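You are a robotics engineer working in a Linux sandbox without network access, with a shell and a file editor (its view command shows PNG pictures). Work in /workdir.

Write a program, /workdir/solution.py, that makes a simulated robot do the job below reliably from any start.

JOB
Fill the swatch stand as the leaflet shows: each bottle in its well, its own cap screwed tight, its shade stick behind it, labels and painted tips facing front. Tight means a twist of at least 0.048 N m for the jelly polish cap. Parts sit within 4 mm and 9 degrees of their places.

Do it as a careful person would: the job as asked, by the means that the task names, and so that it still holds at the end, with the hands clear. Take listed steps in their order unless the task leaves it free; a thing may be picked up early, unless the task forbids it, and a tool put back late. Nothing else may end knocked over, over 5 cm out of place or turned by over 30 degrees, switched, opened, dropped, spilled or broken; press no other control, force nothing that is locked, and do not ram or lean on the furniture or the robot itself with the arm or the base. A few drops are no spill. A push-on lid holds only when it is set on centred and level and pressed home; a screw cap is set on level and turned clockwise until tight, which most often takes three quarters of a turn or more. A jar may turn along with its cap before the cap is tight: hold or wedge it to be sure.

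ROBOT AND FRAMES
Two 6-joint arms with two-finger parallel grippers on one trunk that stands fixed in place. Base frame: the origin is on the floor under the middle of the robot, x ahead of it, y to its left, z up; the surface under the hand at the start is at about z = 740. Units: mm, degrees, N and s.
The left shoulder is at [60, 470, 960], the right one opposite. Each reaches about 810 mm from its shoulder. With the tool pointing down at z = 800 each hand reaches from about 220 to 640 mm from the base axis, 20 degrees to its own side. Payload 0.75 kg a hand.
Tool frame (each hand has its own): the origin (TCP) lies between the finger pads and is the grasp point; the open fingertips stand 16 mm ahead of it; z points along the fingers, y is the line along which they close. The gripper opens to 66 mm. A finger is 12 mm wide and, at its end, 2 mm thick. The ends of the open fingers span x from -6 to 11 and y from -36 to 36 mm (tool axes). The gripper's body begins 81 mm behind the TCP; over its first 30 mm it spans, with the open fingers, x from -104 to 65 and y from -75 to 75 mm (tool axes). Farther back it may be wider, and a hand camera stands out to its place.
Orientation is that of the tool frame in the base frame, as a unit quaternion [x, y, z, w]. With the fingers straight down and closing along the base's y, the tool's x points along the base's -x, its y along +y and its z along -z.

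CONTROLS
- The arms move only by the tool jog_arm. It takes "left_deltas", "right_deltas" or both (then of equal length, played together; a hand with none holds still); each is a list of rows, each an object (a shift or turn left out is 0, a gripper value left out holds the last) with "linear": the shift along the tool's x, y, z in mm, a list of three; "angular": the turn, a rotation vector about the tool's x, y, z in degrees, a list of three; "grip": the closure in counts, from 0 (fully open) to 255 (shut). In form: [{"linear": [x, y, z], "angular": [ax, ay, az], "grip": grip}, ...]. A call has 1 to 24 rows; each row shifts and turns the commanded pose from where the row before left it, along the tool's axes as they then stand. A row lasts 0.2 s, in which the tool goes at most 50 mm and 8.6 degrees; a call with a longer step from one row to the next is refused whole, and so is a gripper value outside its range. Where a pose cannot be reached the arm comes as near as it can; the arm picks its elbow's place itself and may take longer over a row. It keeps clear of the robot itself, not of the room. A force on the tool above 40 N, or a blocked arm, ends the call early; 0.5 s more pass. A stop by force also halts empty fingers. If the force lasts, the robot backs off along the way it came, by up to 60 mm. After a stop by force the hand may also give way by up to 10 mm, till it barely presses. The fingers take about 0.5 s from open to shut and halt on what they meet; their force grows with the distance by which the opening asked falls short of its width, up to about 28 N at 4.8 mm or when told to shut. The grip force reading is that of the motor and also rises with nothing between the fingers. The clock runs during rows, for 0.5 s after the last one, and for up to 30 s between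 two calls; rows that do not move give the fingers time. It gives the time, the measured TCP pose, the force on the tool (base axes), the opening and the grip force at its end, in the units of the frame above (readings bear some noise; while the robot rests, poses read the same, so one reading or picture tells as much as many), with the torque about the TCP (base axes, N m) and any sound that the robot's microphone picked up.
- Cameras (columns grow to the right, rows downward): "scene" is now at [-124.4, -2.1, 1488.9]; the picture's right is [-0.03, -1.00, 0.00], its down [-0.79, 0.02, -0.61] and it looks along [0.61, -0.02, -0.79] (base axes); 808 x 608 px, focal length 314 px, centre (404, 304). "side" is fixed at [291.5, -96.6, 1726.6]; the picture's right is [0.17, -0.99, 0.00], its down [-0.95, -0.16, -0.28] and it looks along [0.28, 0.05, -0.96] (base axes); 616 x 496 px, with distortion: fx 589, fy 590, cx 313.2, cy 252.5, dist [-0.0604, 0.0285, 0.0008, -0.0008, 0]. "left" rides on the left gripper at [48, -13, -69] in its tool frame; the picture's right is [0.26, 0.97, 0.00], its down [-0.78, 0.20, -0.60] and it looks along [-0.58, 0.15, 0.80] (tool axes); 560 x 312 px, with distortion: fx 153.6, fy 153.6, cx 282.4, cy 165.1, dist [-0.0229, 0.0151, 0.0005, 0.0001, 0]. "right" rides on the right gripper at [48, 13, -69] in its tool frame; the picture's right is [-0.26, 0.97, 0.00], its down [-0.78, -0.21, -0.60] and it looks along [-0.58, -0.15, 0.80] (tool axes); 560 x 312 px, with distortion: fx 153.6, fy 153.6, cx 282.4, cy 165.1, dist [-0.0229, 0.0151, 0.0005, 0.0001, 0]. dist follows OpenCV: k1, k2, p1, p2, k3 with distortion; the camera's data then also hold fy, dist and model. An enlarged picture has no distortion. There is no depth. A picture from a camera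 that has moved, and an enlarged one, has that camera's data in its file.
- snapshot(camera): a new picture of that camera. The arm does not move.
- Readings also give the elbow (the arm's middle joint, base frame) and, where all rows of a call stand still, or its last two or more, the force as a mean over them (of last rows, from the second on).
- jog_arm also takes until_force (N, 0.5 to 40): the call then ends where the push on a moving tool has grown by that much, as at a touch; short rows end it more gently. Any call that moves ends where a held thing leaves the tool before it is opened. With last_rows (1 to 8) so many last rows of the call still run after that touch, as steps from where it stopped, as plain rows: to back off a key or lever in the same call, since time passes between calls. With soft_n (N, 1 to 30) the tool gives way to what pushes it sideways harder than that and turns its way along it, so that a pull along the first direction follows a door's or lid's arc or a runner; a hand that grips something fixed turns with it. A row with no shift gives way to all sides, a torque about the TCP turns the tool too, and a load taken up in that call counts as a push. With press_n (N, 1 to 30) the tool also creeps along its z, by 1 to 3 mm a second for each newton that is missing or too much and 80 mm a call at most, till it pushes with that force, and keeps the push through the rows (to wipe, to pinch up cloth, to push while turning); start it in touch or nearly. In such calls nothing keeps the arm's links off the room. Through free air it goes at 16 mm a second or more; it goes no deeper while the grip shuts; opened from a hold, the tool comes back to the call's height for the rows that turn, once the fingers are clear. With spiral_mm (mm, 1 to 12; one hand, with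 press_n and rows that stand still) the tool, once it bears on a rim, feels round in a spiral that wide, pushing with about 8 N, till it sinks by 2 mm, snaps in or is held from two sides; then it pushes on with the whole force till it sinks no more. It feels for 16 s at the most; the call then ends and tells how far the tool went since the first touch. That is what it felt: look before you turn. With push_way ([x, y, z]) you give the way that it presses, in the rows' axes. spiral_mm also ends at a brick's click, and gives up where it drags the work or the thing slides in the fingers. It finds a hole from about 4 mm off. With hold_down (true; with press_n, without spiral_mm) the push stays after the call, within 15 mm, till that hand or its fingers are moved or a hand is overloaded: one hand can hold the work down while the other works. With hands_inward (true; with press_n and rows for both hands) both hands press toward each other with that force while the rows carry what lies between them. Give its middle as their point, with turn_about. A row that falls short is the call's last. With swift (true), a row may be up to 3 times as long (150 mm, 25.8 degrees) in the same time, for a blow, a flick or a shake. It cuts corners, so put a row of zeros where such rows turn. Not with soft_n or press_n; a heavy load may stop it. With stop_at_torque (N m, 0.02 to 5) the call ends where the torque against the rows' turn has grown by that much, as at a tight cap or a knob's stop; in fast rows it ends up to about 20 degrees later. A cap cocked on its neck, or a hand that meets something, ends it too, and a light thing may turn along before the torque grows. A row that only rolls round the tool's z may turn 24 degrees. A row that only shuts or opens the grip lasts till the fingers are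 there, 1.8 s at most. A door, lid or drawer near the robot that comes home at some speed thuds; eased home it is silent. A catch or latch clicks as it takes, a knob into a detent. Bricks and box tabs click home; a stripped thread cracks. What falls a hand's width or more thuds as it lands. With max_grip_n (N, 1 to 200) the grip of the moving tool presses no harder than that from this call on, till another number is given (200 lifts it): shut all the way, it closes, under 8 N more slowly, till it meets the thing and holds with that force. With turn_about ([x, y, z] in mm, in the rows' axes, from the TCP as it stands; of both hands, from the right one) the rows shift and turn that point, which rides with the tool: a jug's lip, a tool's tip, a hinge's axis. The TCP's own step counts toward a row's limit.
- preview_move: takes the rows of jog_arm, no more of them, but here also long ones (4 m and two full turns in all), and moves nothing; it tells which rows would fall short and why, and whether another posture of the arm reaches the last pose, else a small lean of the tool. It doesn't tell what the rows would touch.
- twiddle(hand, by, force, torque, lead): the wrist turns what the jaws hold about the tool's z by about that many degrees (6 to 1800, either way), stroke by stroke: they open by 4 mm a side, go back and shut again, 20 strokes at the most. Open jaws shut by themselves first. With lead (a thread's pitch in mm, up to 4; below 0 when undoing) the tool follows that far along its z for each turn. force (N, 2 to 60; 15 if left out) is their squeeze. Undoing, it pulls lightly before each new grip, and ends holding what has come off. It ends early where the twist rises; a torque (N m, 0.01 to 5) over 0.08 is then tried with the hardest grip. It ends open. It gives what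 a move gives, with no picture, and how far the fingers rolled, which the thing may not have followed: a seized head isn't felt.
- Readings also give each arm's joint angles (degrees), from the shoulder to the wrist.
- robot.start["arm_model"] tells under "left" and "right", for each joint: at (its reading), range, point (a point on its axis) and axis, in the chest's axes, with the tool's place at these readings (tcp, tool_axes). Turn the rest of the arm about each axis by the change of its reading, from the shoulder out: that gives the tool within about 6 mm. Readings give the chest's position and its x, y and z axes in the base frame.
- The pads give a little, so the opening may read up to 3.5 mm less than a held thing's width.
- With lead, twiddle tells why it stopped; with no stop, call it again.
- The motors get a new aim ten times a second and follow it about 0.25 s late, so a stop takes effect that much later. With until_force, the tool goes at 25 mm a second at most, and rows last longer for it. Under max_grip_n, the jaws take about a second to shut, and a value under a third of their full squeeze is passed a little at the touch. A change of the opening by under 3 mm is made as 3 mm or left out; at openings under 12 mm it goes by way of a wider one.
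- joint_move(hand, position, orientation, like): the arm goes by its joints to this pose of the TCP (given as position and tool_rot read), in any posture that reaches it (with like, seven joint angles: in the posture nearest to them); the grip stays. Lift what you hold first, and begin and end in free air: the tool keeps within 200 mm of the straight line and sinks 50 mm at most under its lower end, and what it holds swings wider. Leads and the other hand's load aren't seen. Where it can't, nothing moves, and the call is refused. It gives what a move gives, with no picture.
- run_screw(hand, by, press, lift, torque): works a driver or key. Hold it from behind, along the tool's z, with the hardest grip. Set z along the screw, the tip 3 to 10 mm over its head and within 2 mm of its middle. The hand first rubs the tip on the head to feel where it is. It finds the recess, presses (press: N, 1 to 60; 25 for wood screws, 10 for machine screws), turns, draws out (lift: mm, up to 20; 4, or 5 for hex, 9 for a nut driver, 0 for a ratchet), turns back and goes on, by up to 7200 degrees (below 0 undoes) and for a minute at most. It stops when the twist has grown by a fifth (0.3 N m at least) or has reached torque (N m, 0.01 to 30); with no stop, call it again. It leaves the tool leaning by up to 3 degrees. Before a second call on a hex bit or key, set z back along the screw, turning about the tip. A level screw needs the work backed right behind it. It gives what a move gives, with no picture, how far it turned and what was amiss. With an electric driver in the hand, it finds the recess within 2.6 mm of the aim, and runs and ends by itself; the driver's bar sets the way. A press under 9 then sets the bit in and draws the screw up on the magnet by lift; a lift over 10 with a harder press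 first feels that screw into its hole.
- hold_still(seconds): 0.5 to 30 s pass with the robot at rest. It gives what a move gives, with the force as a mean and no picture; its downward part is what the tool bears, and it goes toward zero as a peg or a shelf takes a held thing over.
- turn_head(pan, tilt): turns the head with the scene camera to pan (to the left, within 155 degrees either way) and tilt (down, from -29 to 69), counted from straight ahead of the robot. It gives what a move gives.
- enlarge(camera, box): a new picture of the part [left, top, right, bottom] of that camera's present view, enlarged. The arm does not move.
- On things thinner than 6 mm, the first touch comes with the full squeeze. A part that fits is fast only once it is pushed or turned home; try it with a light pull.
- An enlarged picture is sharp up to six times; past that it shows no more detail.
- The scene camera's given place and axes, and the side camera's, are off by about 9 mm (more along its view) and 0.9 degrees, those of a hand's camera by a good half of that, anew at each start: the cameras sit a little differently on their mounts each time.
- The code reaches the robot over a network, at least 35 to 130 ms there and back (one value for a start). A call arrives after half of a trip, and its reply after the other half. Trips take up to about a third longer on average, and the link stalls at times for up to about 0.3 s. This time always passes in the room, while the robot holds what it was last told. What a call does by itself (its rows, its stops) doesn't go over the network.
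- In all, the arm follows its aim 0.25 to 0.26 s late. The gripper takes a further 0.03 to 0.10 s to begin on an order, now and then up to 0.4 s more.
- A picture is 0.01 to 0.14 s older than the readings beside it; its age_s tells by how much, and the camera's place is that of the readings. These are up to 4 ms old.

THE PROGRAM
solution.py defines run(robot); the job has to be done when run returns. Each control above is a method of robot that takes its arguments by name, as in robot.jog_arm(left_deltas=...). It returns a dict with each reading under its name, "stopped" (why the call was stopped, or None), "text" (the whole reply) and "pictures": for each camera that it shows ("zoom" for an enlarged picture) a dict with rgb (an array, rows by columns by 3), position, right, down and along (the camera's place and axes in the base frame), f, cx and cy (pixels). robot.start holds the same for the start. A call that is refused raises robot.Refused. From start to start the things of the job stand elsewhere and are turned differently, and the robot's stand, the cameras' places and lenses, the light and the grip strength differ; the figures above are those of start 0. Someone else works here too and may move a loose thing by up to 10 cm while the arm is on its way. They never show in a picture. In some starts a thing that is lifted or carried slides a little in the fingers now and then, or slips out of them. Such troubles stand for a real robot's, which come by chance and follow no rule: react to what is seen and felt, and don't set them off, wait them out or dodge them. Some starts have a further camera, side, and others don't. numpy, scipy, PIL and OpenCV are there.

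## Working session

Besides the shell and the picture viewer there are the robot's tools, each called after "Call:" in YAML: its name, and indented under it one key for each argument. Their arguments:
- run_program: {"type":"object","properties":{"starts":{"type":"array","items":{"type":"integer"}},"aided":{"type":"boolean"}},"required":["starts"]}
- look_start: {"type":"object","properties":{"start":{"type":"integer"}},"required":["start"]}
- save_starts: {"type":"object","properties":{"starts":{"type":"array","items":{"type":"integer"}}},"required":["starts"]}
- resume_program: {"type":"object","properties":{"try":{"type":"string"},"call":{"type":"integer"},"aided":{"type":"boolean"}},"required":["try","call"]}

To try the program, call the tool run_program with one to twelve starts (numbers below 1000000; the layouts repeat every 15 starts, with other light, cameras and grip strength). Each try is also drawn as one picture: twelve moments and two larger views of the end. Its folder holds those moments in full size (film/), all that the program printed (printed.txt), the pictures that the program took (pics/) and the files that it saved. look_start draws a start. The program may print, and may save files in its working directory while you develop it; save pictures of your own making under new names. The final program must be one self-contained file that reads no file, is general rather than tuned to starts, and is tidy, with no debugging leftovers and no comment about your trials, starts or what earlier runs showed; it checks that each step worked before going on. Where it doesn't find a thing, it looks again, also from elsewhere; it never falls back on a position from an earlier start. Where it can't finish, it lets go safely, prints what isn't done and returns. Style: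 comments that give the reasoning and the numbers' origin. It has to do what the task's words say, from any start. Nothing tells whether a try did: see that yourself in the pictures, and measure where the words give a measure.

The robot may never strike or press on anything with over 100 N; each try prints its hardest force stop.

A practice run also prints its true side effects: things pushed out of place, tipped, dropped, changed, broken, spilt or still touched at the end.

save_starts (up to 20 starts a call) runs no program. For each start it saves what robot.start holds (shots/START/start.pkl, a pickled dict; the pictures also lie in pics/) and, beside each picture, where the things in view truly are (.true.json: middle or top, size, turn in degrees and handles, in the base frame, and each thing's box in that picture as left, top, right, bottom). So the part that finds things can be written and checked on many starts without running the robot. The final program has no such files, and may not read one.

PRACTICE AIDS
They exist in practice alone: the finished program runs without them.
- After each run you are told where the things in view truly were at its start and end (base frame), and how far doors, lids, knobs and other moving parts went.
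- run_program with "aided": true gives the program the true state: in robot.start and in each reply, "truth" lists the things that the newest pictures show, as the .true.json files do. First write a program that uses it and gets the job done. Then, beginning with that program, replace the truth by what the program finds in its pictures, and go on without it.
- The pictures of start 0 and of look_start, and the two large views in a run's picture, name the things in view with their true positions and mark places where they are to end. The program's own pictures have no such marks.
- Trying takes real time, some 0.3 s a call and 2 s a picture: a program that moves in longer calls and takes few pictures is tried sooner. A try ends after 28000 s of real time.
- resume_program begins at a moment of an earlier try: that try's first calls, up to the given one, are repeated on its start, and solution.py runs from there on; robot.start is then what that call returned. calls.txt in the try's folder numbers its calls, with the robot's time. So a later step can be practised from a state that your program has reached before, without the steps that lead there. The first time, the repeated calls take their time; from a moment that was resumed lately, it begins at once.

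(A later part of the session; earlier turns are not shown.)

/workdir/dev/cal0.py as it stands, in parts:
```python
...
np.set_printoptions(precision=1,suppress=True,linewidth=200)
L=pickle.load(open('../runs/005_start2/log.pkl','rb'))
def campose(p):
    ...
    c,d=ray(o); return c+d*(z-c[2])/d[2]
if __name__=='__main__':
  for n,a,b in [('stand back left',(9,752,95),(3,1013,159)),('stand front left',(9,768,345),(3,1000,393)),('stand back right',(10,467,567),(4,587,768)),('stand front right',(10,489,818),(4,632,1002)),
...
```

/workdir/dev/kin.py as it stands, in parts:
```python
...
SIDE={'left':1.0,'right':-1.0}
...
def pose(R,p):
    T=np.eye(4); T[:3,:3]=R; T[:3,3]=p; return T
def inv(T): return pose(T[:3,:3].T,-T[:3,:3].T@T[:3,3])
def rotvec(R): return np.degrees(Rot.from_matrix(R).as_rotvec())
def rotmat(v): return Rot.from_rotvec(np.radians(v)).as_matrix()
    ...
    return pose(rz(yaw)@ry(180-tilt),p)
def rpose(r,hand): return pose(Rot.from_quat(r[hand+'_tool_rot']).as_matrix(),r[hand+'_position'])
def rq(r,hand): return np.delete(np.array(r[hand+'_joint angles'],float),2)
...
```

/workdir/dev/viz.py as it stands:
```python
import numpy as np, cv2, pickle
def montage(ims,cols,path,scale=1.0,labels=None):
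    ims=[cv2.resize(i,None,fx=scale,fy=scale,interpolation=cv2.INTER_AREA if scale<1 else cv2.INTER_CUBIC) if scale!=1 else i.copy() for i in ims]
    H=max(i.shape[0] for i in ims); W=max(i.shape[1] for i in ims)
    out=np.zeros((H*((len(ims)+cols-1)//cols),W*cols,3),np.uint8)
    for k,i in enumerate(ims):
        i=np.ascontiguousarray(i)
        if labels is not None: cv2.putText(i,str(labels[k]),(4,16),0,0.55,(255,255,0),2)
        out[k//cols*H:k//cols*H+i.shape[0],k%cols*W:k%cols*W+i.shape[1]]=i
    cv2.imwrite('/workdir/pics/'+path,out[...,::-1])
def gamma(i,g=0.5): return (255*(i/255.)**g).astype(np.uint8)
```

```bash
cd /workdir/dev; cat > vis0.py <<'EOF'
from kin import *
from scipy.ndimage import gaussian_filter1d
def campose(p):
    R=np.array([p['right'],p['down'],p['along']]).T; u,_,v=np.linalg.svd(R); return pose(u@v,p['position'])
def app(T,P): return np.asarray(P)@T[:3,:3].T+T[:3,3]
class View:
    def __init__(s,p):
        s.rgb=p['rgb']; s.f=p['f']; s.c=np.array([p['cx'],p['cy']])-0.5; s.T=campose(p)
        if 'dist' in p:
            K=np.array([[p['f'],0,s.c[0]],[0,p['fy'],s.c[1]],[0,0,1]]); K2=K.copy(); K2[1,1]=p['f']
            s.rgb=cv2.undistort(s.rgb,K,np.array(p['dist']),None,K2)
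        s.img=s.rgb.astype(np.float32); s.H,s.W=s.rgb.shape[:2]
    def px(s,X): return s.c+s.f*X[...,:2]/np.maximum(X[...,2:],1e-3)
    def inside(s,uv,m=3): return (uv[:,0]>m)&(uv[:,1]>m)&(uv[:,0]<s.W-1-m)&(uv[:,1]<s.H-1-m)
    def sample(s,uv,img=None):
        img=s.img if img is None else img
        sh=uv.shape[:-1]; m=uv.reshape(sh[0],-1,2).astype(np.float32)
        return cv2.remap(img,m,None,cv2.INTER_LINEAR,borderMode=cv2.BORDER_REPLICATE).reshape(sh+img.shape[2:])
    def normals(s,X,D):
        uv=s.px(X); t=s.px(X+0.05*D)-uv; t/=np.linalg.norm(t,axis=1,keepdims=True)+1e-12
        return uv,np.c_[-t[:,1],t[:,0]],t
    def edges(s,uv,n,t,R,pol=None):
        k=np.arange(-R-3,R+3.01,0.5)
        g=uv[:,None,None]+k[None,:,None,None]*n[:,None,None]+np.array([-1.5,0,1.5])[None,None,:,None]*t[:,None,None]
        pr=s.sample(g).mean(2)
        d=gaussian_filter1d(pr,1.6,axis=1,order=1)*2
        m=np.linalg.norm(d,axis=2)
        if pol is not None: m=np.where(pol[:,None]*d.sum(2)<0,0,m)
        pk=(m>=np.roll(m,1,1))&(m>np.roll(m,-1,1))&(abs(k)<=R)
        sc=np.where(pk,np.sqrt(m)*np.exp(-0.5*(k/R)**2),0)
        i=np.clip(sc.argmax(1),1,len(k)-2); a=np.arange(len(uv))
        l,c,r=m[a,i-1],m[a,i],m[a,i+1]
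        return k[i]+0.5*np.clip(0.5*(l-r)/np.minimum(l-2*c+r,-1e-6),-1,1),np.where(sc.max(1)>0,c,0)
def seg(a,b,n):
    a,b=np.array(a,float),np.array(b,float); u=(np.arange(n)+.5)/n*0.9+.05
    return np.c_[a+u[:,None]*(b-a),np.tile((b-a)/np.linalg.norm(b-a),(n,1))]
def rect(x0,x1,y0,y1,z,nx,ny):
    return [seg([x0,y0,z],[x1,y0,z],nx),seg([x1,y0,z],[x1,y1,z],ny),seg([x1,y1,z],[x0,y1,z],nx),seg([x0,y1,z],[x0,y0,z],ny)]
def nudge(T,x): return T@pose(rotmat(x[:3]),x[3:6])
def drawpts(im,uv,col,sc=1):
    for u in uv:
        if np.all(abs(u)<5000): cv2.circle(im,tuple(np.round(((u+.5)*sc-.5)*16).astype(int)),12,col,-1,cv2.LINE_AA,4)
EOF
cat > cal1.py <<'EOF'
from vis0 import *
from viz import *
from scipy.optimize import least_squares
np.set_printoptions(precision=2,suppress=True,linewidth=200)
names='pitch bx0 bx1 by wx wy sx sdx sdy ox0 ox1 oy h'.split()
D0=np.array([46,-29,-25.6,18.7,9.5,12.25,44,1.75,6.5,-31.2,59.5,141.5,24])
def stand(D):
    pitch,bx0,bx1,by,wx,wy,sx,sdx,sdy,ox0,ox1,oy,h=D
    S=[];K=[]
    def add(l,k,pol):
        for j,s in enumerate(l): S.append(s); K.extend([(k,j,pol)]*len(s))
    for i in range(6):
        y=(2.5-i)*pitch
        add(rect(bx0,bx1,y-by,y+by,0,2,8),0,-1)
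        add(rect(-wx,wx,y-wy,y+wy,0,4,5),1,1)
        add(rect(sx-sdx,sx+sdx,y-sdy,y+sdy,0,1,4),2,1)
    add(rect(ox0,ox1,-oy,oy,0,14,30),3,0)
    add([seg([ox0,oy,-h],[ox0,-oy,-h],30)],4,0)
    return np.vstack(S),np.array(K)
def fingermask(v):
    im=cv2.GaussianBlur(v.img,(0,0),2); return im
def match(v,T,D,R):
    S,K=stand(D); Ti=inv(T); X=app(Ti,S[:,:3]); uv,n,t=v.normals(X,S[:,3:]@Ti[:3,:3].T)
    ok=v.inside(uv)&(X[:,2]>20)
    if v.hand:
        Xt=app(v.mount,X); c=v.mount[:3,3]; 
        zz=c[2]+(Xt[:,2]-c[2])*(6-c[0])/np.minimum(Xt[:,0]-c[0],-1e-3)
        ok&=(zz>20)|(Xt[:,0]>6)
    if T[1,3]>D[11]: ok&=~((K[:,0]==3)&(K[:,1]==2))
    if T[1,3]<-D[11]: ok&=~((K[:,0]==3)&(K[:,1]==0))
    ok&=~((K[:,0]==3)&(K[:,1]==3))
    if T[0,3]>D[9]: ok&=K[:,0]!=4
    if ok.sum()<10: return None
    i=np.nonzero(ok)[0]
    d,m=v.edges(uv[i],n[i],t[i],R,K[i,2])
    w=np.clip(m/12,0,1)*(m>1.5)
    return i,uv[i]+d[:,None]*n[i],n[i],w
def resid(v,T,S,M):
    i,q,n,w=M; return ((v.px(app(inv(T),S[i,:3]))-q)*n).sum(1)
def score(v,T,D,G):
    S,K=stand.cache; Ti=inv(T); X=app(Ti,S[:,:3]); uv,n,t=v.normals(X,S[:,3:]@Ti[:3,:3].T)
    return uv,n,X
def fit(v,T,D,Rs=(8,5,3,2,2)):
    S,K=stand(D); T0=T
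    for R in Rs:
        M=match(v,T,D,R)
        if M is None: return T,0,None
        f=lambda x:np.r_[resid(v,nudge(T,x),S,M)*M[3],x[:3]/10,x[3:]/20]
        r=least_squares(f,np.zeros(6),loss='cauchy',f_scale=R/5); T=nudge(T,r.x)
    e=resid(v,T,S,M)
    return T,(M[3]*(abs(e)<0.6)).sum(),M
if __name__=='__main__':
  rng=np.random.default_rng(0); out={}
  for run in ('005_start2','005_start17'):
    L=pickle.load(open(f'../runs/{run}/log.pkl','rb'))
    W=pose(np.eye(3),[533.7,-48,772]); res=[]; ims=[]; best=None
    for k,l in enumerate(L):
        if not(l['tag']=='view' or k in(1,3,4,7,9,10)): continue
        v=View(l['pic']); v.hand=l['tag']=='view'
        if v.hand: v.mount=inv(rpose(l['r'],l['cam']))@v.T
        T0=inv(W)@v.T
        C=[]
        if best is not None and v.hand and res and res[-1]['cam']==l['cam']: C.append(fit(v,T0@inv(res[-1]['T0'])@res[-1]['T'],D0))
        if not v.hand and res and res[-1]['cam']==l['cam']: C.append(fit(v,res[-1]['T'],D0))
        if not(v.hand and l['box'] and C and C[0][1]>60):
          for j in range(14):
            x=rng.normal(size=6)*([2,2,2,4,4,4] if v.hand else [.4,.4,.1,3,3,6])
            Tj=nudge(T0@inv(res[-1]['T0'])@res[-1]['T'],x*.6) if (j%2 and res and res[-1]['cam']==l['cam']) else nudge(T0,x)
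            C.append(fit(v,Tj,D0,(20,12,7,4,2,2)))
        T,s,M=best=max(C,key=lambda c:c[1])
        E=inv(T0)@T
        print(k,l['cam'],int(s),0 if M is None else len(M[0]),rotvec(E[:3,:3]),E[:3,3],flush=True)
        if s>45: res.append(dict(k=k,cam=l['cam'],T=T,T0=T0,s=s))
    out[run]=res
  pickle.dump(out,open('cal1.pkl','wb'))
EOF
time python3 cal1.py | awk 'NR<=62'
```

```text
1 scene 251 376 [ 0.42  0.07 -0.78] [ -2.6   18.35 -17.07]
3 scene 136 229 [ 0.37  0.22 -0.74] [ -5.45  17.62 -15.87]
4 scene 144 232 [ 0.14 -0.59 -0.76] [  8.58  13.48 -19.59]
7 side 221 346 [-11.8    2.05   0.15] [ -38.32 -196.11   -2.93]
9 side 123 224 [-2.3  -0.58  0.34] [  7.98 -28.8   -5.33]
10 side 121 228 [-3.13 -0.17  0.31] [ -0.5  -43.23  -7.89]Traceback (most recent call last):
  File "/workdir/dev/cal1.py", line 60, in <module>
    if v.hand: v.mount=inv(rpose(l['r'],l['cam']))@v.T
                           ~~~~~^^^^^^^^^^^^^^^^^
  File "/workdir/dev/kin.py", line 37, in rpose
    def rpose(r,hand): return pose(Rot.from_quat(r[hand+'_tool_rot']).as_matrix(),r[hand+'_position'])
                                                 ~^^^^^^^^^^^^^^^^^^
KeyError: 'left_tool_rot'

real	0m12.991s
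user	0m12.670s
sys	0m0.334s
```

```bash
cd /workdir/dev; python3 -c "
import pickle
L=pickle.load(open('../runs/005_start2/log.pkl','rb'))
print(L[35]['r'].keys(), L[36]['r'].keys(), L[35]['r'].get('clock'))
"
```

```text
dict_keys(['stopped', 'taken', 'truth']) dict_keys(['stopped', '1.98 times; it has an f, cx and cy of its own', 'truth']) None
```

```bash
cd /workdir/dev; cat >> vis0.py <<'EOF'
_st=pickle.load(open('/workdir/shots/2/start.pkl','rb'))
MOUNT={h:inv(rpose(_st,h))@campose(_st['pictures'][h]) for h in SIDE}
EOF
python3 -c "
from vis0 import *
np.set_printoptions(precision=4,suppress=True)
for s in (0,1,2,5,6,13):
  st=pickle.load(open(f'../shots/{s}/start.pkl','rb'))
  for h in SIDE:
    M=inv(rpose(st,h))@campose(st['pictures'][h]); print(s,h,M[:3,3],rotvec(M[:3,:3]),st['pictures'][h]['f'],st['pictures'][h]['cx'],st['pictures'][h]['cy'],st['pictures'][h]['rgb'].shape)
"
sed -i "s/v.mount=inv(rpose(l\['r'\],l\['cam'\]))@v.T/v.mount=MOUNT[l['cam']]/" cal1.py; time python3 cal1.py > cal1.txt; awk 'NR<=66' cal1.txt
```

```text
0 left [ 48.5526 -12.1093 -68.9383] [-31.3497 -24.0594  72.4713] 153.6 282.4 165.1 (312, 560, 3)
0 right [ 47.5854  13.5065 -68.7537] [-25.8254 -33.327  100.8718] 153.6 282.4 165.1 (312, 560, 3)
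1 left [ 46.6687 -12.4983 -69.2646] [-31.0519 -23.9828  72.3722] 153.6 282.4 165.1 (312, 560, 3)
1 right [ 47.526   11.8068 -68.6429] [-25.5109 -33.4621 100.7105] 153.6 282.4 165.1 (312, 560, 3)
2 left [ 48.4518 -12.0103 -68.8381] [-31.2304 -23.9445  72.4448] 153.6 282.4 165.1 (312, 560, 3)
2 right [ 47.413   13.4117 -68.7543] [-25.7421 -33.339  100.8086] 153.6 282.4 165.1 (312, 560, 3)
5 left [ 48.5526 -12.9093 -68.9463] [-31.1295 -24.0184  72.396 ] 153.6 282.4 165.1 (312, 560, 3)
5 right [ 48.1869  13.3057 -68.9481] [-25.617  -33.3486 100.7477] 153.6 282.4 165.1 (312, 560, 3)
6 left [ 47.0992 -12.1794 -69.1464] [-31.1613 -24.0202  72.381 ] 153.6 282.4 165.1 (312, 560, 3)
6 right [ 47.028   12.041  -68.9241] [-25.5958 -33.3438 100.7865] 153.6 282.4 165.1 (312, 560, 3)
13 left [ 48.6134 -11.9488 -68.8074] [-31.1645 -24.0634  72.5338] 153.6 282.4 165.1 (312, 560, 3)
13 right [ 47.0848  13.4689 -68.6847] [-25.8079 -33.3922 100.9067] 153.6 282.4 165.1 (312, 560, 3)
1 scene 251 376 [ 0.42  0.07 -0.78] [ -2.6   18.35 -17.07]
3 scene 136 229 [ 0.37  0.22 -0.74] [ -5.45  17.62 -15.87]
4 scene 144 232 [ 0.14 -0.59 -0.76] [  8.58  13.48 -19.59]
7 side 221 346 [-11.8    2.05   0.15] [ -38.32 -196.11   -2.93]
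9 side 123 224 [-2.3  -0.58  0.34] [  7.98 -28.8   -5.33]
10 side 121 228 [-3.13 -0.17  0.31] [ -0.5  -43.23  -7.89]
35 left 72 153 [ 25.39 -25.72 -10.33] [-58.64 -29.63 148.66]
36 left 31 31 [ 2.96 -3.58 -3.25] [ 3.84  5.45 11.16]
37 left 90 114 [-0.04  1.36 -2.71] [  2.89   4.22 -11.23]
38 left 23 24 [-1.36 -0.88 -3.85] [ 3.43 -4.77 -0.6 ]
39 left 98 264 [ 13.03 -13.83  -7.61] [37.45  8.04 51.86]
40 left 34 141 [ 14.81 -34.09 -19.66] [ 66.15 -33.75 113.05]
41 left 67 80 [-0.11  1.34 -3.01] [ 0.4   6.99 -6.05]
42 left 63 81 [-1.16  1.29 -2.5 ] [ 0.06  4.51 -8.4 ]
43 left 139 222 [-2.09  0.46 -2.37] [ 4.48 -5.91 -3.04]
44 left 92 137 [-0.97  0.16 -2.47] [ 5.55 -3.69 -2.75]
45 left 189 286 [-1.19  0.51 -2.02] [ 5.   -5.18 -2.2 ]
46 left 118 204 [-1.47  0.83 -1.93] [ 4.01 -5.6  -3.01]
47 left 182 348 [ 0.17  1.24 -2.93] [ 2.98  4.64 -3.69]
48 left 169 298 [-0.23  1.73 -2.12] [ 1.04  4.51 -4.86]
49 left 84 98 [ 6.12  0.55 -1.65] [ 0.74 14.33  2.82]
50 left 47 55 [-1.29  0.67 -2.39] [ 0.42 -7.14 -3.17]
51 left 78 117 [ 1.41  0.88 -1.21] [ 4.23 -0.14 -0.38]
52 left 54 102 [ 1.69  1.54 -1.15] [ 2.75  1.65 -2.29]
53 left 214 313 [ 0.53  0.14 -2.2 ] [ 1.5  -0.17 -4.05]
54 left 143 229 [ 0.43 -0.27 -2.46] [ 3.17 -1.17 -2.99]
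55 left 38 72 [-22.79 -19.92  -7.27] [ 65.52 -79.43  -5.4 ]
56 left 0 0 [ 0.43 -0.27 -2.46] [ 3.17 -1.17 -2.99]
57 left 85 170 [-0.85 -0.88 -3.43] [-0.47 -1.    2.61]
58 left 42 52 [-0.51 -0.27 -2.95] [ 2.62  4.13 -5.27]
59 left 0 0 [-0.85 -0.88 -3.43] [-0.47 -1.    2.61]
60 left 0 0 [-0.85 -0.88 -3.43] [-0.47 -1.    2.61]
61 left 117 240 [-23.15  -6.79  11.32] [   3.98 -109.38  -62.87]
62 left 99 224 [-24.75  -3.18  12.63] [  -1.36 -114.18  -39.33]
63 left 146 218 [-2.03  0.29 -2.4 ] [ 4.75 -6.12 -2.87]
64 left 90 133 [-0.83  0.   -2.48] [ 5.7  -3.68 -2.76]
65 right 24 40 [30.89 12.98  3.7 ] [ 26.5   10.11 124.88]
66 right 23 38 [43.61 34.8  18.72] [ 53.49 -35.84 170.08]
67 right 70 263 [-28.59   5.12   3.62] [-23.9  -85.84 -43.95]
68 right 26 137 [-24.49  32.6    9.14] [-69.64 -76.64  57.27]
69 right 209 376 [-40.66 -17.43   2.81] [ -90.49 -239.68 -641.18]
70 right 107 229 [-40.64 -16.79   2.62] [ -74.3  -252.65 -682.79]
71 right 186 376 [-65.18  -3.24  15.81] [-145.84 -457.25 -205.  ]
72 right 115 246 [-65.52  -6.8   17.17] [-155.54 -475.97 -218.92]
73 right 158 376 [-53.06 -25.21  13.4 ] [   2.93 -352.56 -359.84]
74 right 70 335 [-53.23 -28.94  13.99] [  60.5  -420.15 -455.85]
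75 right 188 362 [-35.74  24.34   2.84] [-2818.4   -487.36 -2700.42]
76 right 103 362 [-32.7   25.16   6.43] [-2822.96  -500.47 -2699.12]
77 right 208 362 [-34.18  23.98   5.98] [-2824.73  -505.26 -2698.26]
78 right 177 362 [-42.54  23.81   6.13] [-2704.15  -932.39 -2406.45]
79 right 188 362 [-29.21  19.62  -2.36] [-2945.45   -49.39 -3123.  ]
80 right 175 362 [-31.09  10.71  -6.08] [-2953.27    11.69 -3166.1 ]
81 right 218 362 [-10.31  22.27   0.42] [-2912.46   634.7  -3466.37]
82 right 70 362 [-12.94  72.42 -10.94] [-2916.8    623.01 -3466.13]
83 right 188 362 [-7.73 67.93 18.76] [-2927.97   580.25 -3476.55]
84 right 188 362 [-13.31  67.24  17.37] [-2808.7    171.08 -3514.84]
85 right 187 362 [  4.49  10.19 127.28] [-2818.     148.01 -3512.24]
86 right 187 362 [ 15.16  23.26 126.21] [-3450.69  -347.78 -3387.62]
87 right 92 362 [ 36.69   4.36 164.39] [-3459.33  -356.78 -3393.31]
88 right 99 362 [ 40.88  -2.2  171.81] [-3473.77  -372.78 -3398.68]
89 right 218 362 [ 31.25  37.8  138.35] [-4054.93 -1297.48 -2996.24]
90 right 188 362 [ 34.25  25.47 149.65] [-3895.47 -1013.17 -3219.3 ]
91 right 206 362 [ 42.51   8.45 167.64] [-3897.38 -1011.28 -3222.91]
92 right 165 362 [ 44.3    4.74 171.18] [-3901.42  -986.85 -3236.02]
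1 scene 259 376 [1.5  0.67 0.57] [ -0.12  23.61 -11.97]
3 scene 152 251 [1.35 0.79 0.57] [ -2.03  21.01 -12.65]
real	1m43.272s
user	1m43.203s
sys	0m0.420s
```

```bash
cd /workdir/dev; cat > cal2.py <<'EOF'
from vis0 import *
from viz import *
from scipy.optimize import least_squares
import sys
np.set_printoptions(precision=2,suppress=True,linewidth=200)
COL=np.array([[235,232,228],[225,100,45],[115,170,220],[220,115,160],[115,60,175],[25,140,120]],float)
P0=dict(pitch=46,bx0=-29,bx1=-25.6,by=18.7,wx=9.5,wy=12.25,sx=44,sdx=1.75,sdy=6.5,ox0=-31.2,ox1=59.5,oy=141.5,h=24,
 mx0=-94,mx1=122.5,my=309,rx0=-78.3,rx1=7.2,ry0=-297.4,ry1=-172.2,rz=5,hx0=71.5,hx1=93.5,hy0=177.5,hy1=297.5,hz=-5)
names=list(P0); D0=np.array([P0[k] for k in names],float)
def model(D):
    p=type('P',(),dict(zip(names,D))); S=[];E=[];K=[]
    def add(l,k,e,js=range(4)):
        e=np.array(e,float); e=e/max(np.linalg.norm(e),1e-9)
        for j,s in enumerate(l):
            if j in js: S.append(s); E.extend([e]*len(s)); K.extend([(k,j)]*len(s))
    for i in range(6):
        y=(2.5-i)*p.pitch
        add(rect(p.bx0,p.bx1,y-p.by,y+p.by,0,2,8),0,np.array([50,60,80])-COL[i])
        add(rect(-p.wx,p.wx,y-p.wy,y+p.wy,0,4,5),1,[1,1,1])
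        add(rect(p.sx-p.sdx,p.sx+p.sdx,y-p.sdy,y+p.sdy,0,1,4),2,[1,1,1])
    add(rect(p.ox0,p.ox1,-p.oy,p.oy,0,14,30),3,[0,0,0],(0,1,2))
    add(rect(p.ox0,p.ox1,-p.oy,p.oy,-p.h,14,30),4,[0,0,0],(0,2,3))
    add(rect(p.mx0,p.mx1,-p.my,p.my,-p.h,25,60),5,[1,1,1],(0,1,2))
    add(rect(p.mx0,p.mx1,-p.my,p.my,-p.h-8,25,60),6,[1,1,1],(3,))
    add(rect(p.rx0,p.rx1,p.ry0,p.ry1,p.rz,14,20),7,[-1,-1,-1],(0,1,2))
    add(rect(p.rx0,p.rx1,p.ry0,p.ry1,-p.h,14,20),8,[-1,-1,-1],(0,2,3))
    for a,b,k in((p.hy0,p.hy1,9),(-p.hy1,-p.hy0,11)):
        add(rect(p.hx0,p.hx1,a,b,p.hz,4,20),k,[-1,-1,-1],(0,1,2))
        add(rect(p.hx0,p.hx1,a,b,-p.h,4,20),k+1,[-1,-1,-1],(0,2,3))
    return np.vstack(S),np.array(E),np.array(K)
def visible(v,T,M):
    S,E,K=M; X=app(inv(T),S[:,:3]); ok=v.inside(v.px(X))&(X[:,2]>20)
    c=T[:3,3]; out=np.cross(S[:,3:],[0,0,1]); facing=((c-S[:,:3])*out).sum(1)>0
    ok&=~(np.isin(K[:,0],(3,5,7,9,11))&facing)&~(np.isin(K[:,0],(4,6,8,10,12))&~facing)
    if v.hand:
        Xt=app(v.mount,X); c=v.mount[:3,3]
        u=(6-c[0])/np.minimum(Xt[:,0]-c[0],-1e-3); Q=c+(Xt-c)*u[:,None]
        ok&=(Q[:,2]>20)|(Xt[:,0]>6)|(abs(Q[:,1])<20)
    return ok
def coarse(v,T,M,sig,rng,pivot):
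    S,E,K=M; i=np.nonzero(visible(v,T,M))[0]
    if len(i)<10: return T
    if len(i)>250: i=rng.choice(i,250,replace=False)
    Ti=inv(T); X=app(Ti,S[i,:3]); uv,n,t=v.normals(X,S[i,3:]@Ti[:3,:3].T); e=E[i].astype(np.float32); free=abs(e).sum(1)==0; n=n.astype(np.float32)
    mu=np.zeros(6); C=np.diag(np.array(sig,float)**2); sc=v.f/153.6 if v.hand else 1
    for b,N in ((3,3000),(2.2,1500),(1.6,800),(1.2,600),(1,500),(0.8,400)):
        b=b*sc**.7; im=cv2.GaussianBlur(v.img,(0,0),b); gx=cv2.Sobel(im,-1,1,0)*b/8; gy=cv2.Sobel(im,-1,0,1)*b/8
        en=np.sqrt((gx**2+gy**2).sum(2,keepdims=True)+9); gx/=en; gy/=en
        if N==3000: x=rng.multivariate_normal(mu,C,N)
        else: x=el[rng.integers(len(el),size=N)]+rng.multivariate_normal(mu,C*0.25,N); x[:len(el)]=el
        R=rotmat(x[:,:3]); Y=(X-pivot-x[:,None,3:])@R+pivot; u=v.px(Y)
        g=v.sample(u,gx)*n[:,:1]+v.sample(u,gy)*n[:,1:]
        s=np.where(free,0.6*(g*g).sum(2),np.maximum((g*e).sum(2),0)**2)
        s*=(u[...,0]>0)&(u[...,0]<v.W)&(u[...,1]>0)&(u[...,1]<v.H)
        s=s.mean(1)*100-0.5*((x/sig)**2).sum(1)
        el=x[np.argsort(-s)[:30]]; C=np.cov(el.T)+np.diag(np.array(sig)**2)*1e-3
    x=el[0]; R=rotmat(x[:3]); return T@pose(R,pivot+x[3:]-R@pivot)
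def match(v,T,M,R):
    S,E,K=M; i=np.nonzero(visible(v,T,M))[0]
    if len(i)<10: return None
    Ti=inv(T); uv,n,t=v.normals(app(Ti,S[i,:3]),S[i,3:]@Ti[:3,:3].T)
    d,m=v.edges(uv,n,t,R,np.sign(E[i].sum(1)))
    return i,uv+d[:,None]*n,n,np.clip(m/12,0,1)*(m>1.5)
def resid(v,T,S,m):
    i,q,n,w=m; return ((v.px(app(inv(T),S[i,:3]))-q)*n).sum(1)
def fit(v,T,M,Rs=(4,3,2,2)):
    for R in Rs:
        m=match(v,T,M,R)
        if m is None: return T,0,None
        r=least_squares(lambda x:np.r_[resid(v,nudge(T,x),M[0],m)*m[3],x[:3]/2,x[3:]/4],np.zeros(6),loss='cauchy',f_scale=R/5); T=nudge(T,r.x)
    e=resid(v,T,M[0],m)
    return T,(m[3]*(abs(e)<0.8)).sum()/max(m[3].sum(),1),m
W=pose(np.eye(3),[533.7,-48,772])
def load(run):
    L=pickle.load(open(f'../runs/{run}/log.pkl','rb')); V={}
    for k,l in enumerate(L):
        if l['tag']=='view' or k in(1,2,3,4,5,7,8,9,10,11):
            v=V[k]=View(l['pic']); v.hand=l['tag']=='view'; v.cam=l['cam']; v.zoom=l['box'] is not None; v.cmd=l['cmd']
            if v.hand: v.mount=MOUNT[l['cam']]
    return V
if __name__=='__main__':
  rng=np.random.default_rng(0); out={}; M=model(D0)
  for run in ('005_start2','005_start17'):
    V=load(run); res=out[run]={}; ims=[]; prev=None
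    for k,v in V.items():
        T0=inv(W)@v.T
        if v.zoom and k not in(1,7): T=prev
        elif v.hand: T=coarse(v,T0,M,[2,2,2,4,4,4],rng,app(inv(v.mount),[0,0,-150.]))
        else: T=coarse(v,T0,M,[.6,.6,.6,5,5,15],rng,np.zeros(3))
        T,s,m=fit(v,T,M)
        if not v.zoom or k in(1,7): prev=T
        E=inv(T0)@T
        print(k,v.cam,'%.2f'%s,0 if m is None else len(m[0]),rotvec(E[:3,:3]),E[:3,3],flush=True)
        res[k]=dict(T=T,T0=T0,s=s)
        if v.hand and not v.zoom:
            im=gamma(v.rgb,.7); drawpts(im,v.px(app(inv(T),M[0][visible(v,T,M),:3])),(0,255,0)); ims.append(im[:200])
    montage(ims[::2],3,f'm_{run}.png')
  pickle.dump(out,open('cal2.pkl','wb'))
EOF
time python3 cal2.py > cal2.txt; awk 'NR<=68' cal2.txt | awk 'NR<=10 || NR%2==1'
```

```text
1 scene 0.71 710 [-0.5   0.12 -0.77] [ -3.67   2.64 -16.34]
2 scene 0.88 104 [ 0.52  0.58 -0.78] [-10.91  22.39 -22.55]
3 scene 0.60 271 [-0.58  0.61 -0.84] [-11.69   1.29 -22.71]
4 scene 0.61 292 [-0.56 -0.38 -0.73] [  4.5    1.46 -22.21]
5 scene 0.75 180 [-0.55  0.27 -0.82] [ -5.53   1.98 -13.64]
7 side 0.74 710 [-1.46  0.01  0.32] [ -3.15 -14.23  -1.86]
8 side 0.94 70 [-0.25  0.23  0.36] [-6.55  7.62 -4.9 ]
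9 side 0.67 235 [-2.19  0.07  0.36] [ -3.42 -26.9   -6.89]
10 side 0.68 255 [-2.64  0.35  0.31] [ -9.59 -34.68  -7.22]
11 side 0.89 140 [-0.94  0.59  0.38] [-12.48  -5.74   4.28]
35 left 0.82 204 [ 0.51 -0.62 -2.5 ] [-1.58  2.58  0.25]
37 left 0.69 198 [ 0.55 -1.35 -3.37] [7.62 2.03 0.27]
39 left 0.71 268 [ 0.47  0.25 -2.68] [ 9.22 -1.37 -0.49]
41 left 0.69 250 [-1.68  1.23 -2.8 ] [ 0.68  0.92 -1.59]
43 left 0.67 274 [-0.37  1.18 -2.01] [ 2.89 -2.18 -3.51]
45 left 0.64 366 [ 1.23  0.83 -1.73] [ 4.58 -0.18 -1.93]
47 left 0.70 520 [-2.6   0.52 -1.41] [ 3.65 -1.78 -3.91]
49 left 0.68 281 [ 0.62  0.01 -2.27] [ 2.9  -1.51  0.47]
51 left 0.62 271 [ 2.98  0.66 -0.22] [ 4.98  1.12 -4.54]
53 left 0.79 413 [ 0.97  0.01 -2.29] [ 2.12  0.76 -3.14]
55 left 0.58 116 [-1.46  0.05  0.02] [-0.15 -5.66 -8.63]
57 left 0.73 294 [-1.14 -0.69 -3.54] [ 3.3  -0.19 -3.91]
59 left 0.76 285 [ 1.05 -1.22 -2.07] [ 1.41  1.46 -0.56]
61 left 0.67 465 [-0.86  0.26 -2.84] [ 2.53  1.01 -1.68]
63 left 0.65 265 [ 0.65  1.01 -2.01] [ 3.33 -0.45 -2.88]
65 right 0.77 206 [ 0.03 -2.61 -1.04] [ 0.06  4.65 -0.91]
67 right 0.79 280 [ 0.02 -0.71 -0.9 ] [-3.23  4.68 -0.29]
69 right 0.66 420 [-2.    0.24 -0.12] [-0.19  5.5   2.88]
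71 right 0.82 250 [-0.53 -2.08 -0.71] [-2.36  4.19 -1.73]
73 right 0.81 309 [-0.99 -1.14 -0.71] [-2.72  4.16 -1.42]
75 right 0.71 396 [-1.43 -0.85 -0.49] [-1.78  5.12 -1.42]
77 right 0.63 544 [ 0.15 -0.82 -0.33] [ 0.22  9.67 -0.57]
79 right 0.76 321 [-0.87 -0.83 -2.36] [-0.15 -1.78 -2.92]
81 right 0.71 292 [ 0.15 -0.95 -1.3 ] [-0.98  2.99 -2.15]
83 right 0.88 290 [-1.38 -1.03 -0.28] [1.61 6.87 0.35]
85 right 0.96 103 [-1.31 -0.06 -0.57] [-2.78  2.99 -4.2 ]
87 right 0.86 313 [-1.4  -2.55 -0.13] [-3.13  4.66  0.51]
89 right 0.67 450 [ 1.1  -1.45 -0.94] [-1.36  4.07 -0.99]
91 right 0.72 403 [-1.45 -0.89 -0.53] [-1.43  5.31 -1.66]
real	0m23.824s
user	0m23.996s
sys	0m1.491s
```

View /workdir/pics/m_005_start2.png

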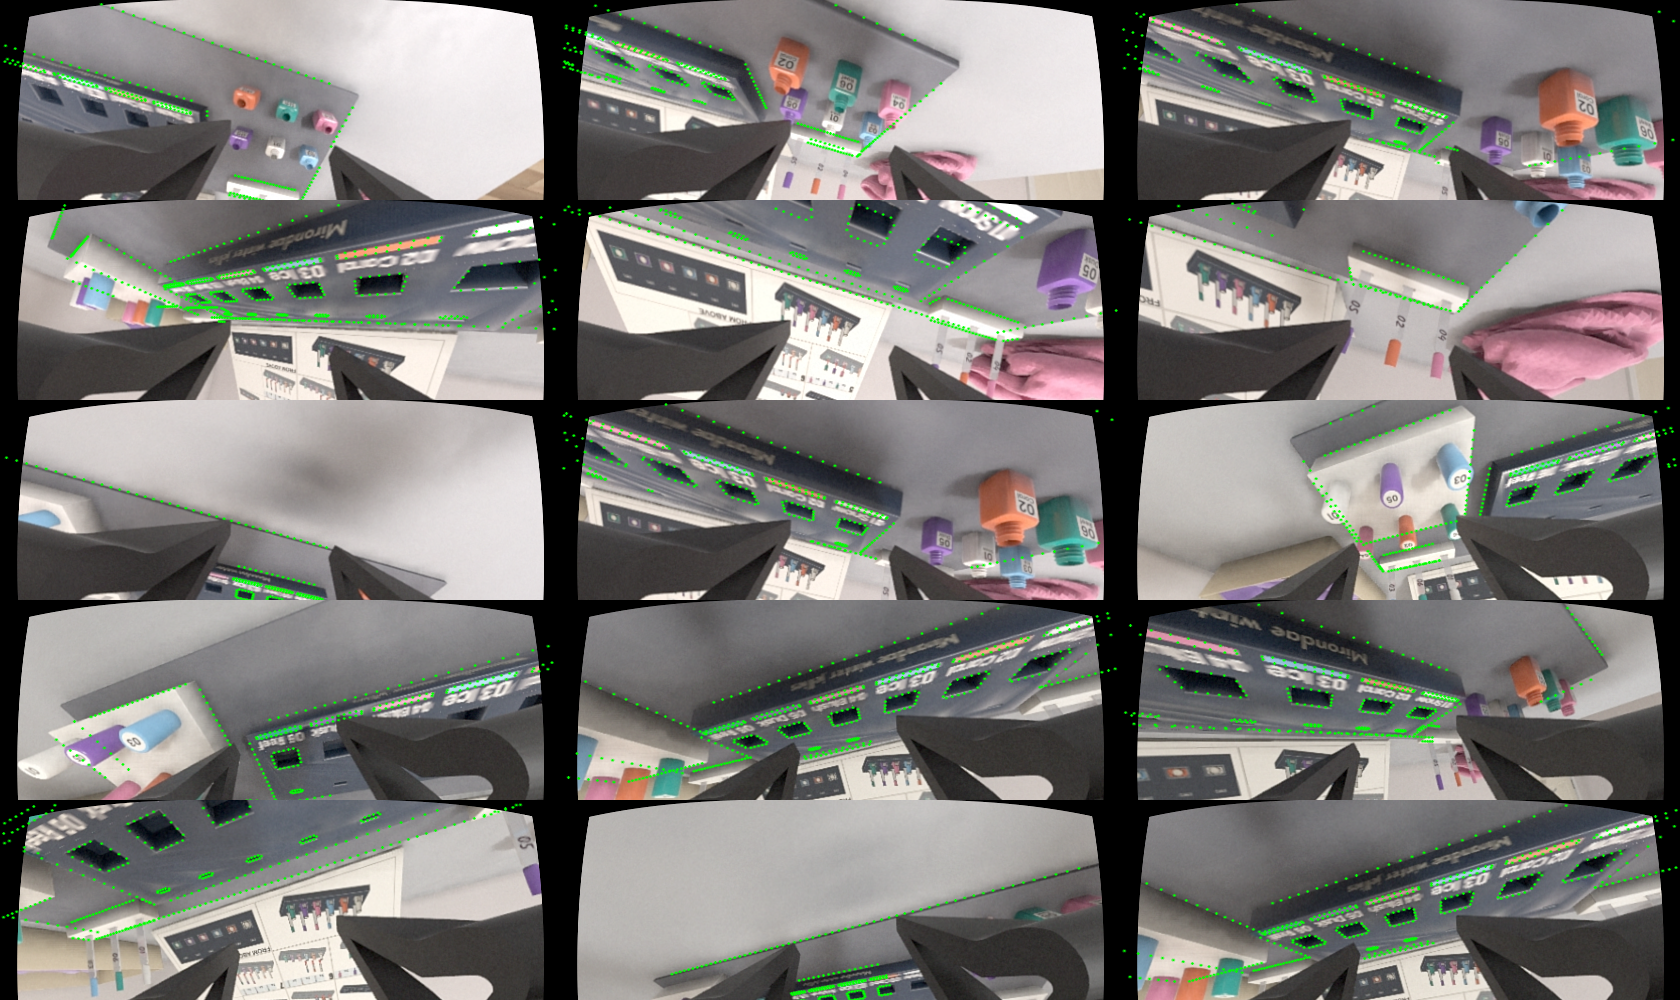

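```bash
cd /workdir/dev; cat > cal3.py <<'EOF'
from cal2 import *
from scipy.sparse import lil_matrix
out=pickle.load(open('cal2.pkl','rb')); VS=[]; G={}; T=[]
for run in out:
    V=load(run)
    for k,v in V.items():
        g=(run,(k if not v.zoom else k-1) if v.hand else v.cam)
        if g not in G: G[g]=len(T); T.append(out[run][k]['T'])
        v.g=G[g]; v.k=k; v.run=run; v.T0=inv(W)@v.T
        if not v.zoom:
            valid=cv2.erode((v.rgb.sum(2)>0).astype(np.uint8),np.ones((13,13)))
            v.inside=(lambda valid,v:lambda uv,m=3:View.inside(v,uv,m)&(valid[np.clip(uv[:,1],0,v.H-1).astype(int),np.clip(uv[:,0],0,v.W-1).astype(int)]>0))(valid,v)
        VS.append(v)
D=D0.copy(); nD=len(D); c0=[v.c.copy() for v in VS]; off=np.zeros(4)
def setoff(o):
    for v,c in zip(VS,c0): v.c=c+(o[:2] if v.hand and v.zoom else o[2:] if v.hand else 0)
rng=np.random.default_rng(1)
for it,R in enumerate((5,4,3,3,2,2,2)):
    M=model(D); setoff(off)
    if it in(2,4):
        for v in VS:
            if v.hand and not v.zoom:
                C=[fit(v,T[v.g],M)]+[fit(v,coarse(v,v.T0,M,[1.5,1.5,2,4,4,4],rng,app(inv(v.mount),[0,0,-150.])),M) for _ in range(2)]
                T[v.g]=max(C,key=lambda c:c[1]*(c[2][3].sum() if c[2] else 0))[0]
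    ms=[match(v,T[v.g],M,R) for v in VS]
    for gn in range(3):
        M=model(D); Ms=[model(D+np.eye(nD)[j]*.01)[0] for j in range(nD)]; n=nD+4+6*len(T); H=np.zeros((n,n)); b=np.zeros(n); setoff(off)
        for v,m in zip(VS,ms):
            if m is None: continue
            e=resid(v,T[v.g],M[0],m); J=np.zeros((len(e),nD+10))
            for j in range(nD): J[:,j]=(resid(v,T[v.g],Ms[j],m)-e)/.01
            if v.hand: J[:,nD+(0 if v.zoom else 2):nD+(2 if v.zoom else 4)]=m[2]
            for j in range(6): J[:,nD+4+j]=(resid(v,nudge(T[v.g],np.eye(6)[j]*.01),M[0],m)-e)/.01
            w=m[3]**2/(1+(e/(R/6))**2)*25; idx=np.r_[np.arange(nD+4),nD+4+6*v.g+np.arange(6)]
            H[np.ix_(idx,idx)]+=J.T@(J*w[:,None]); b[idx]+=J.T@(w*e); v.e=e; v.m=m
        H+=np.eye(n)*0.5; H[0,0]+=1e9; H[nD,nD]+=1e9; H[nD+1,nD+1]+=1e9
        x=-np.linalg.solve(H,b); D+=x[:nD]; off+=x[nD:nD+4]; T=[nudge(t,x[nD+4+6*g:nD+10+6*g]) for g,t in enumerate(T)]
    print(it,off,np.median(np.concatenate([abs(v.e[v.m[3]>.5]) for v in VS if hasattr(v,'e')])))
print({k:round(d,2) for k,d in zip(names,D.tolist())})
res=[]
for v in VS:
    if v.hand and not v.zoom:
        J=np.zeros((6,6)); g=nD+4+6*v.g; C=np.linalg.inv(H)[g:g+6,g:g+6]
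        res.append(dict(run=v.run,k=v.k,cam=v.cam,T=T[v.g],T0=v.T0,C=C,cmd=v.cmd,q=(v.m[3]*(abs(v.e)<.5)).sum()/v.m[3].sum()))
pickle.dump((D,res,{g:T[i] for g,i in G.items()}),open('cal3.pkl','wb'))
for r in res:
    E=inv(r['T0'])@r['T']; print(r['k'],r['cam'],'%.2f'%r['q'],rotvec(E[:3,:3]),E[:3,3],np.sqrt(np.diag(r['C']))) if r['run'].endswith('2') else 0
EOF
time python3 cal3.py
```

```text
0 [ 0.    0.    0.02 -0.13] 0.37653756840800023
1 [ 0.    0.    0.02 -0.14] 0.323826030862711
2 [ 0.    0.    0.02 -0.16] 0.2784647490871853
3 [ 0.    0.    0.01 -0.16] 0.2735794723169595
4 [ 0.    0.    0.01 -0.17] 0.24838607696303272
5 [ 0.    0.    0.01 -0.16] 0.2414758456669286
6 [ 0.    0.    0.01 -0.16] 0.2398444349960217
{'pitch': 46.0, 'bx0': -27.95, 'bx1': -24.46, 'by': 18.95, 'wx': 8.69, 'wy': 11.75, 'sx': 44.7, 'sdx': 1.65, 'sdy': 5.73, 'ox0': -30.42, 'ox1': 60.85, 'oy': 141.8, 'h': 23.61, 'mx0': -95.0, 'mx1': 124.7, 'my': 309.73, 'rx0': -77.96, 'rx1': 7.92, 'ry0': -298.17, 'ry1': -172.39, 'rz': 5.72, 'hx0': 74.82, 'hx1': 96.6, 'hy0': 178.42, 'hy1': 297.97, 'hz': -5.23}
35 left 0.80 [ 0.37 -1.13 -2.9 ] [ 1.2   2.21 -2.25] [0.04 0.05 0.02 0.22 0.14 0.07]
37 left 0.77 [ 0.42 -0.01 -2.95] [ 2.18  2.65 -2.06] [0.03 0.03 0.02 0.17 0.1  0.05]
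39 left 0.61 [ 0.48  0.82 -2.52] [ 7.55 -0.51 -2.11] [0.02 0.04 0.02 0.17 0.08 0.06]
41 left 0.76 [-1.6   0.86 -2.65] [ 1.82  1.78 -2.02] [0.02 0.02 0.01 0.08 0.07 0.04]
43 left 0.65 [ 0.66  1.   -1.99] [ 3.48  0.14 -2.23] [0.02 0.03 0.01 0.08 0.06 0.05]
45 left 0.55 [ 1.36  0.52 -1.88] [ 5.19 -0.03 -0.65] [0.02 0.03 0.01 0.08 0.05 0.05]
47 left 0.51 [-2.69  0.34 -1.4 ] [ 4.45 -1.74 -3.35] [0.01 0.01 0.01 0.04 0.04 0.03]
49 left 0.68 [ 3.35  0.78 -1.81] [0.21 7.05 0.12] [0.05 0.02 0.01 0.1  0.14 0.05]
51 left 0.72 [ 0.93  0.93 -1.55] [ 5.07 -0.59 -1.61] [0.02 0.03 0.01 0.07 0.05 0.04]
53 left 0.79 [ 0.82 -0.03 -2.25] [ 2.07  0.82 -2.47] [0.02 0.01 0.01 0.05 0.06 0.03]
55 left 0.42 [-0.35  1.41  0.64] [-4.85 -2.32 -2.04] [0.09 0.13 0.06 0.48 0.24 0.22]
57 left 0.82 [-1.22 -0.63 -3.08] [ 2.52  1.39 -3.81] [0.03 0.03 0.01 0.13 0.11 0.07]
59 left 0.81 [ 1.07 -1.3  -2.05] [ 1.22  1.17 -3.73] [0.04 0.06 0.02 0.28 0.19 0.16]
61 left 0.54 [-1.17  0.37 -2.51] [ 1.53 -0.59 -2.27] [0.02 0.02 0.01 0.11 0.11 0.05]
63 left 0.67 [ 0.66  1.01 -1.98] [ 3.31 -0.07 -2.36] [0.02 0.03 0.01 0.08 0.06 0.06]
65 right 0.84 [-0.04 -2.37 -0.92] [-1.19  5.43 -2.25] [0.04 0.05 0.02 0.18 0.14 0.06]
67 right 0.81 [-0.   -1.1  -1.08] [-2.05  5.63 -0.68] [0.03 0.02 0.01 0.07 0.1  0.05]
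69 right 0.57 [-2.04  0.16 -0.22] [0.21 6.02 3.1 ] [0.02 0.02 0.01 0.08 0.07 0.04]
71 right 0.75 [-0.77 -2.38 -0.69] [-1.51  4.39 -1.77] [0.03 0.02 0.01 0.07 0.07 0.04]
73 right 0.80 [-1.17 -1.41 -0.77] [-1.83  4.26 -0.87] [0.03 0.02 0.01 0.05 0.06 0.03]
75 right 0.79 [-1.67 -0.82 -0.45] [-1.59  4.84 -0.49] [0.02 0.02 0.01 0.06 0.04 0.03]
77 right 0.55 [-0.19 -0.87 -0.33] [ 0.37  9.36 -0.17] [0.02 0.02 0.01 0.05 0.05 0.03]
79 right 0.68 [ 0.8  -0.82 -1.19] [-1.35  2.42 -1.78] [0.01 0.02 0.01 0.06 0.04 0.03]
81 right 0.60 [-0.07 -0.7  -1.36] [-2.43  2.04 -0.65] [0.01 0.02 0.01 0.06 0.04 0.03]
83 right 0.77 [-1.9  -0.48 -0.04] [-0.09  6.17 -0.3 ] [0.02 0.02 0.01 0.07 0.06 0.04]
85 right 0.98 [-0.75 -0.88 -0.99] [0.04 4.89 0.72] [0.04 0.07 0.04 0.29 0.13 0.05]
87 right 0.84 [-1.48 -2.35 -0.06] [-3.42  3.84 -2.18] [0.04 0.06 0.02 0.26 0.18 0.13]
89 right 0.65 [ 0.82 -1.15 -1.24] [-2.48  2.67 -1.8 ] [0.02 0.03 0.01 0.11 0.1  0.06]
91 right 0.77 [-1.69 -0.86 -0.48] [-1.13  4.93 -0.63] [0.02 0.02 0.01 0.06 0.04 0.03]
real	1m11.565s
user	1m13.696s
sys	0m3.086s
```

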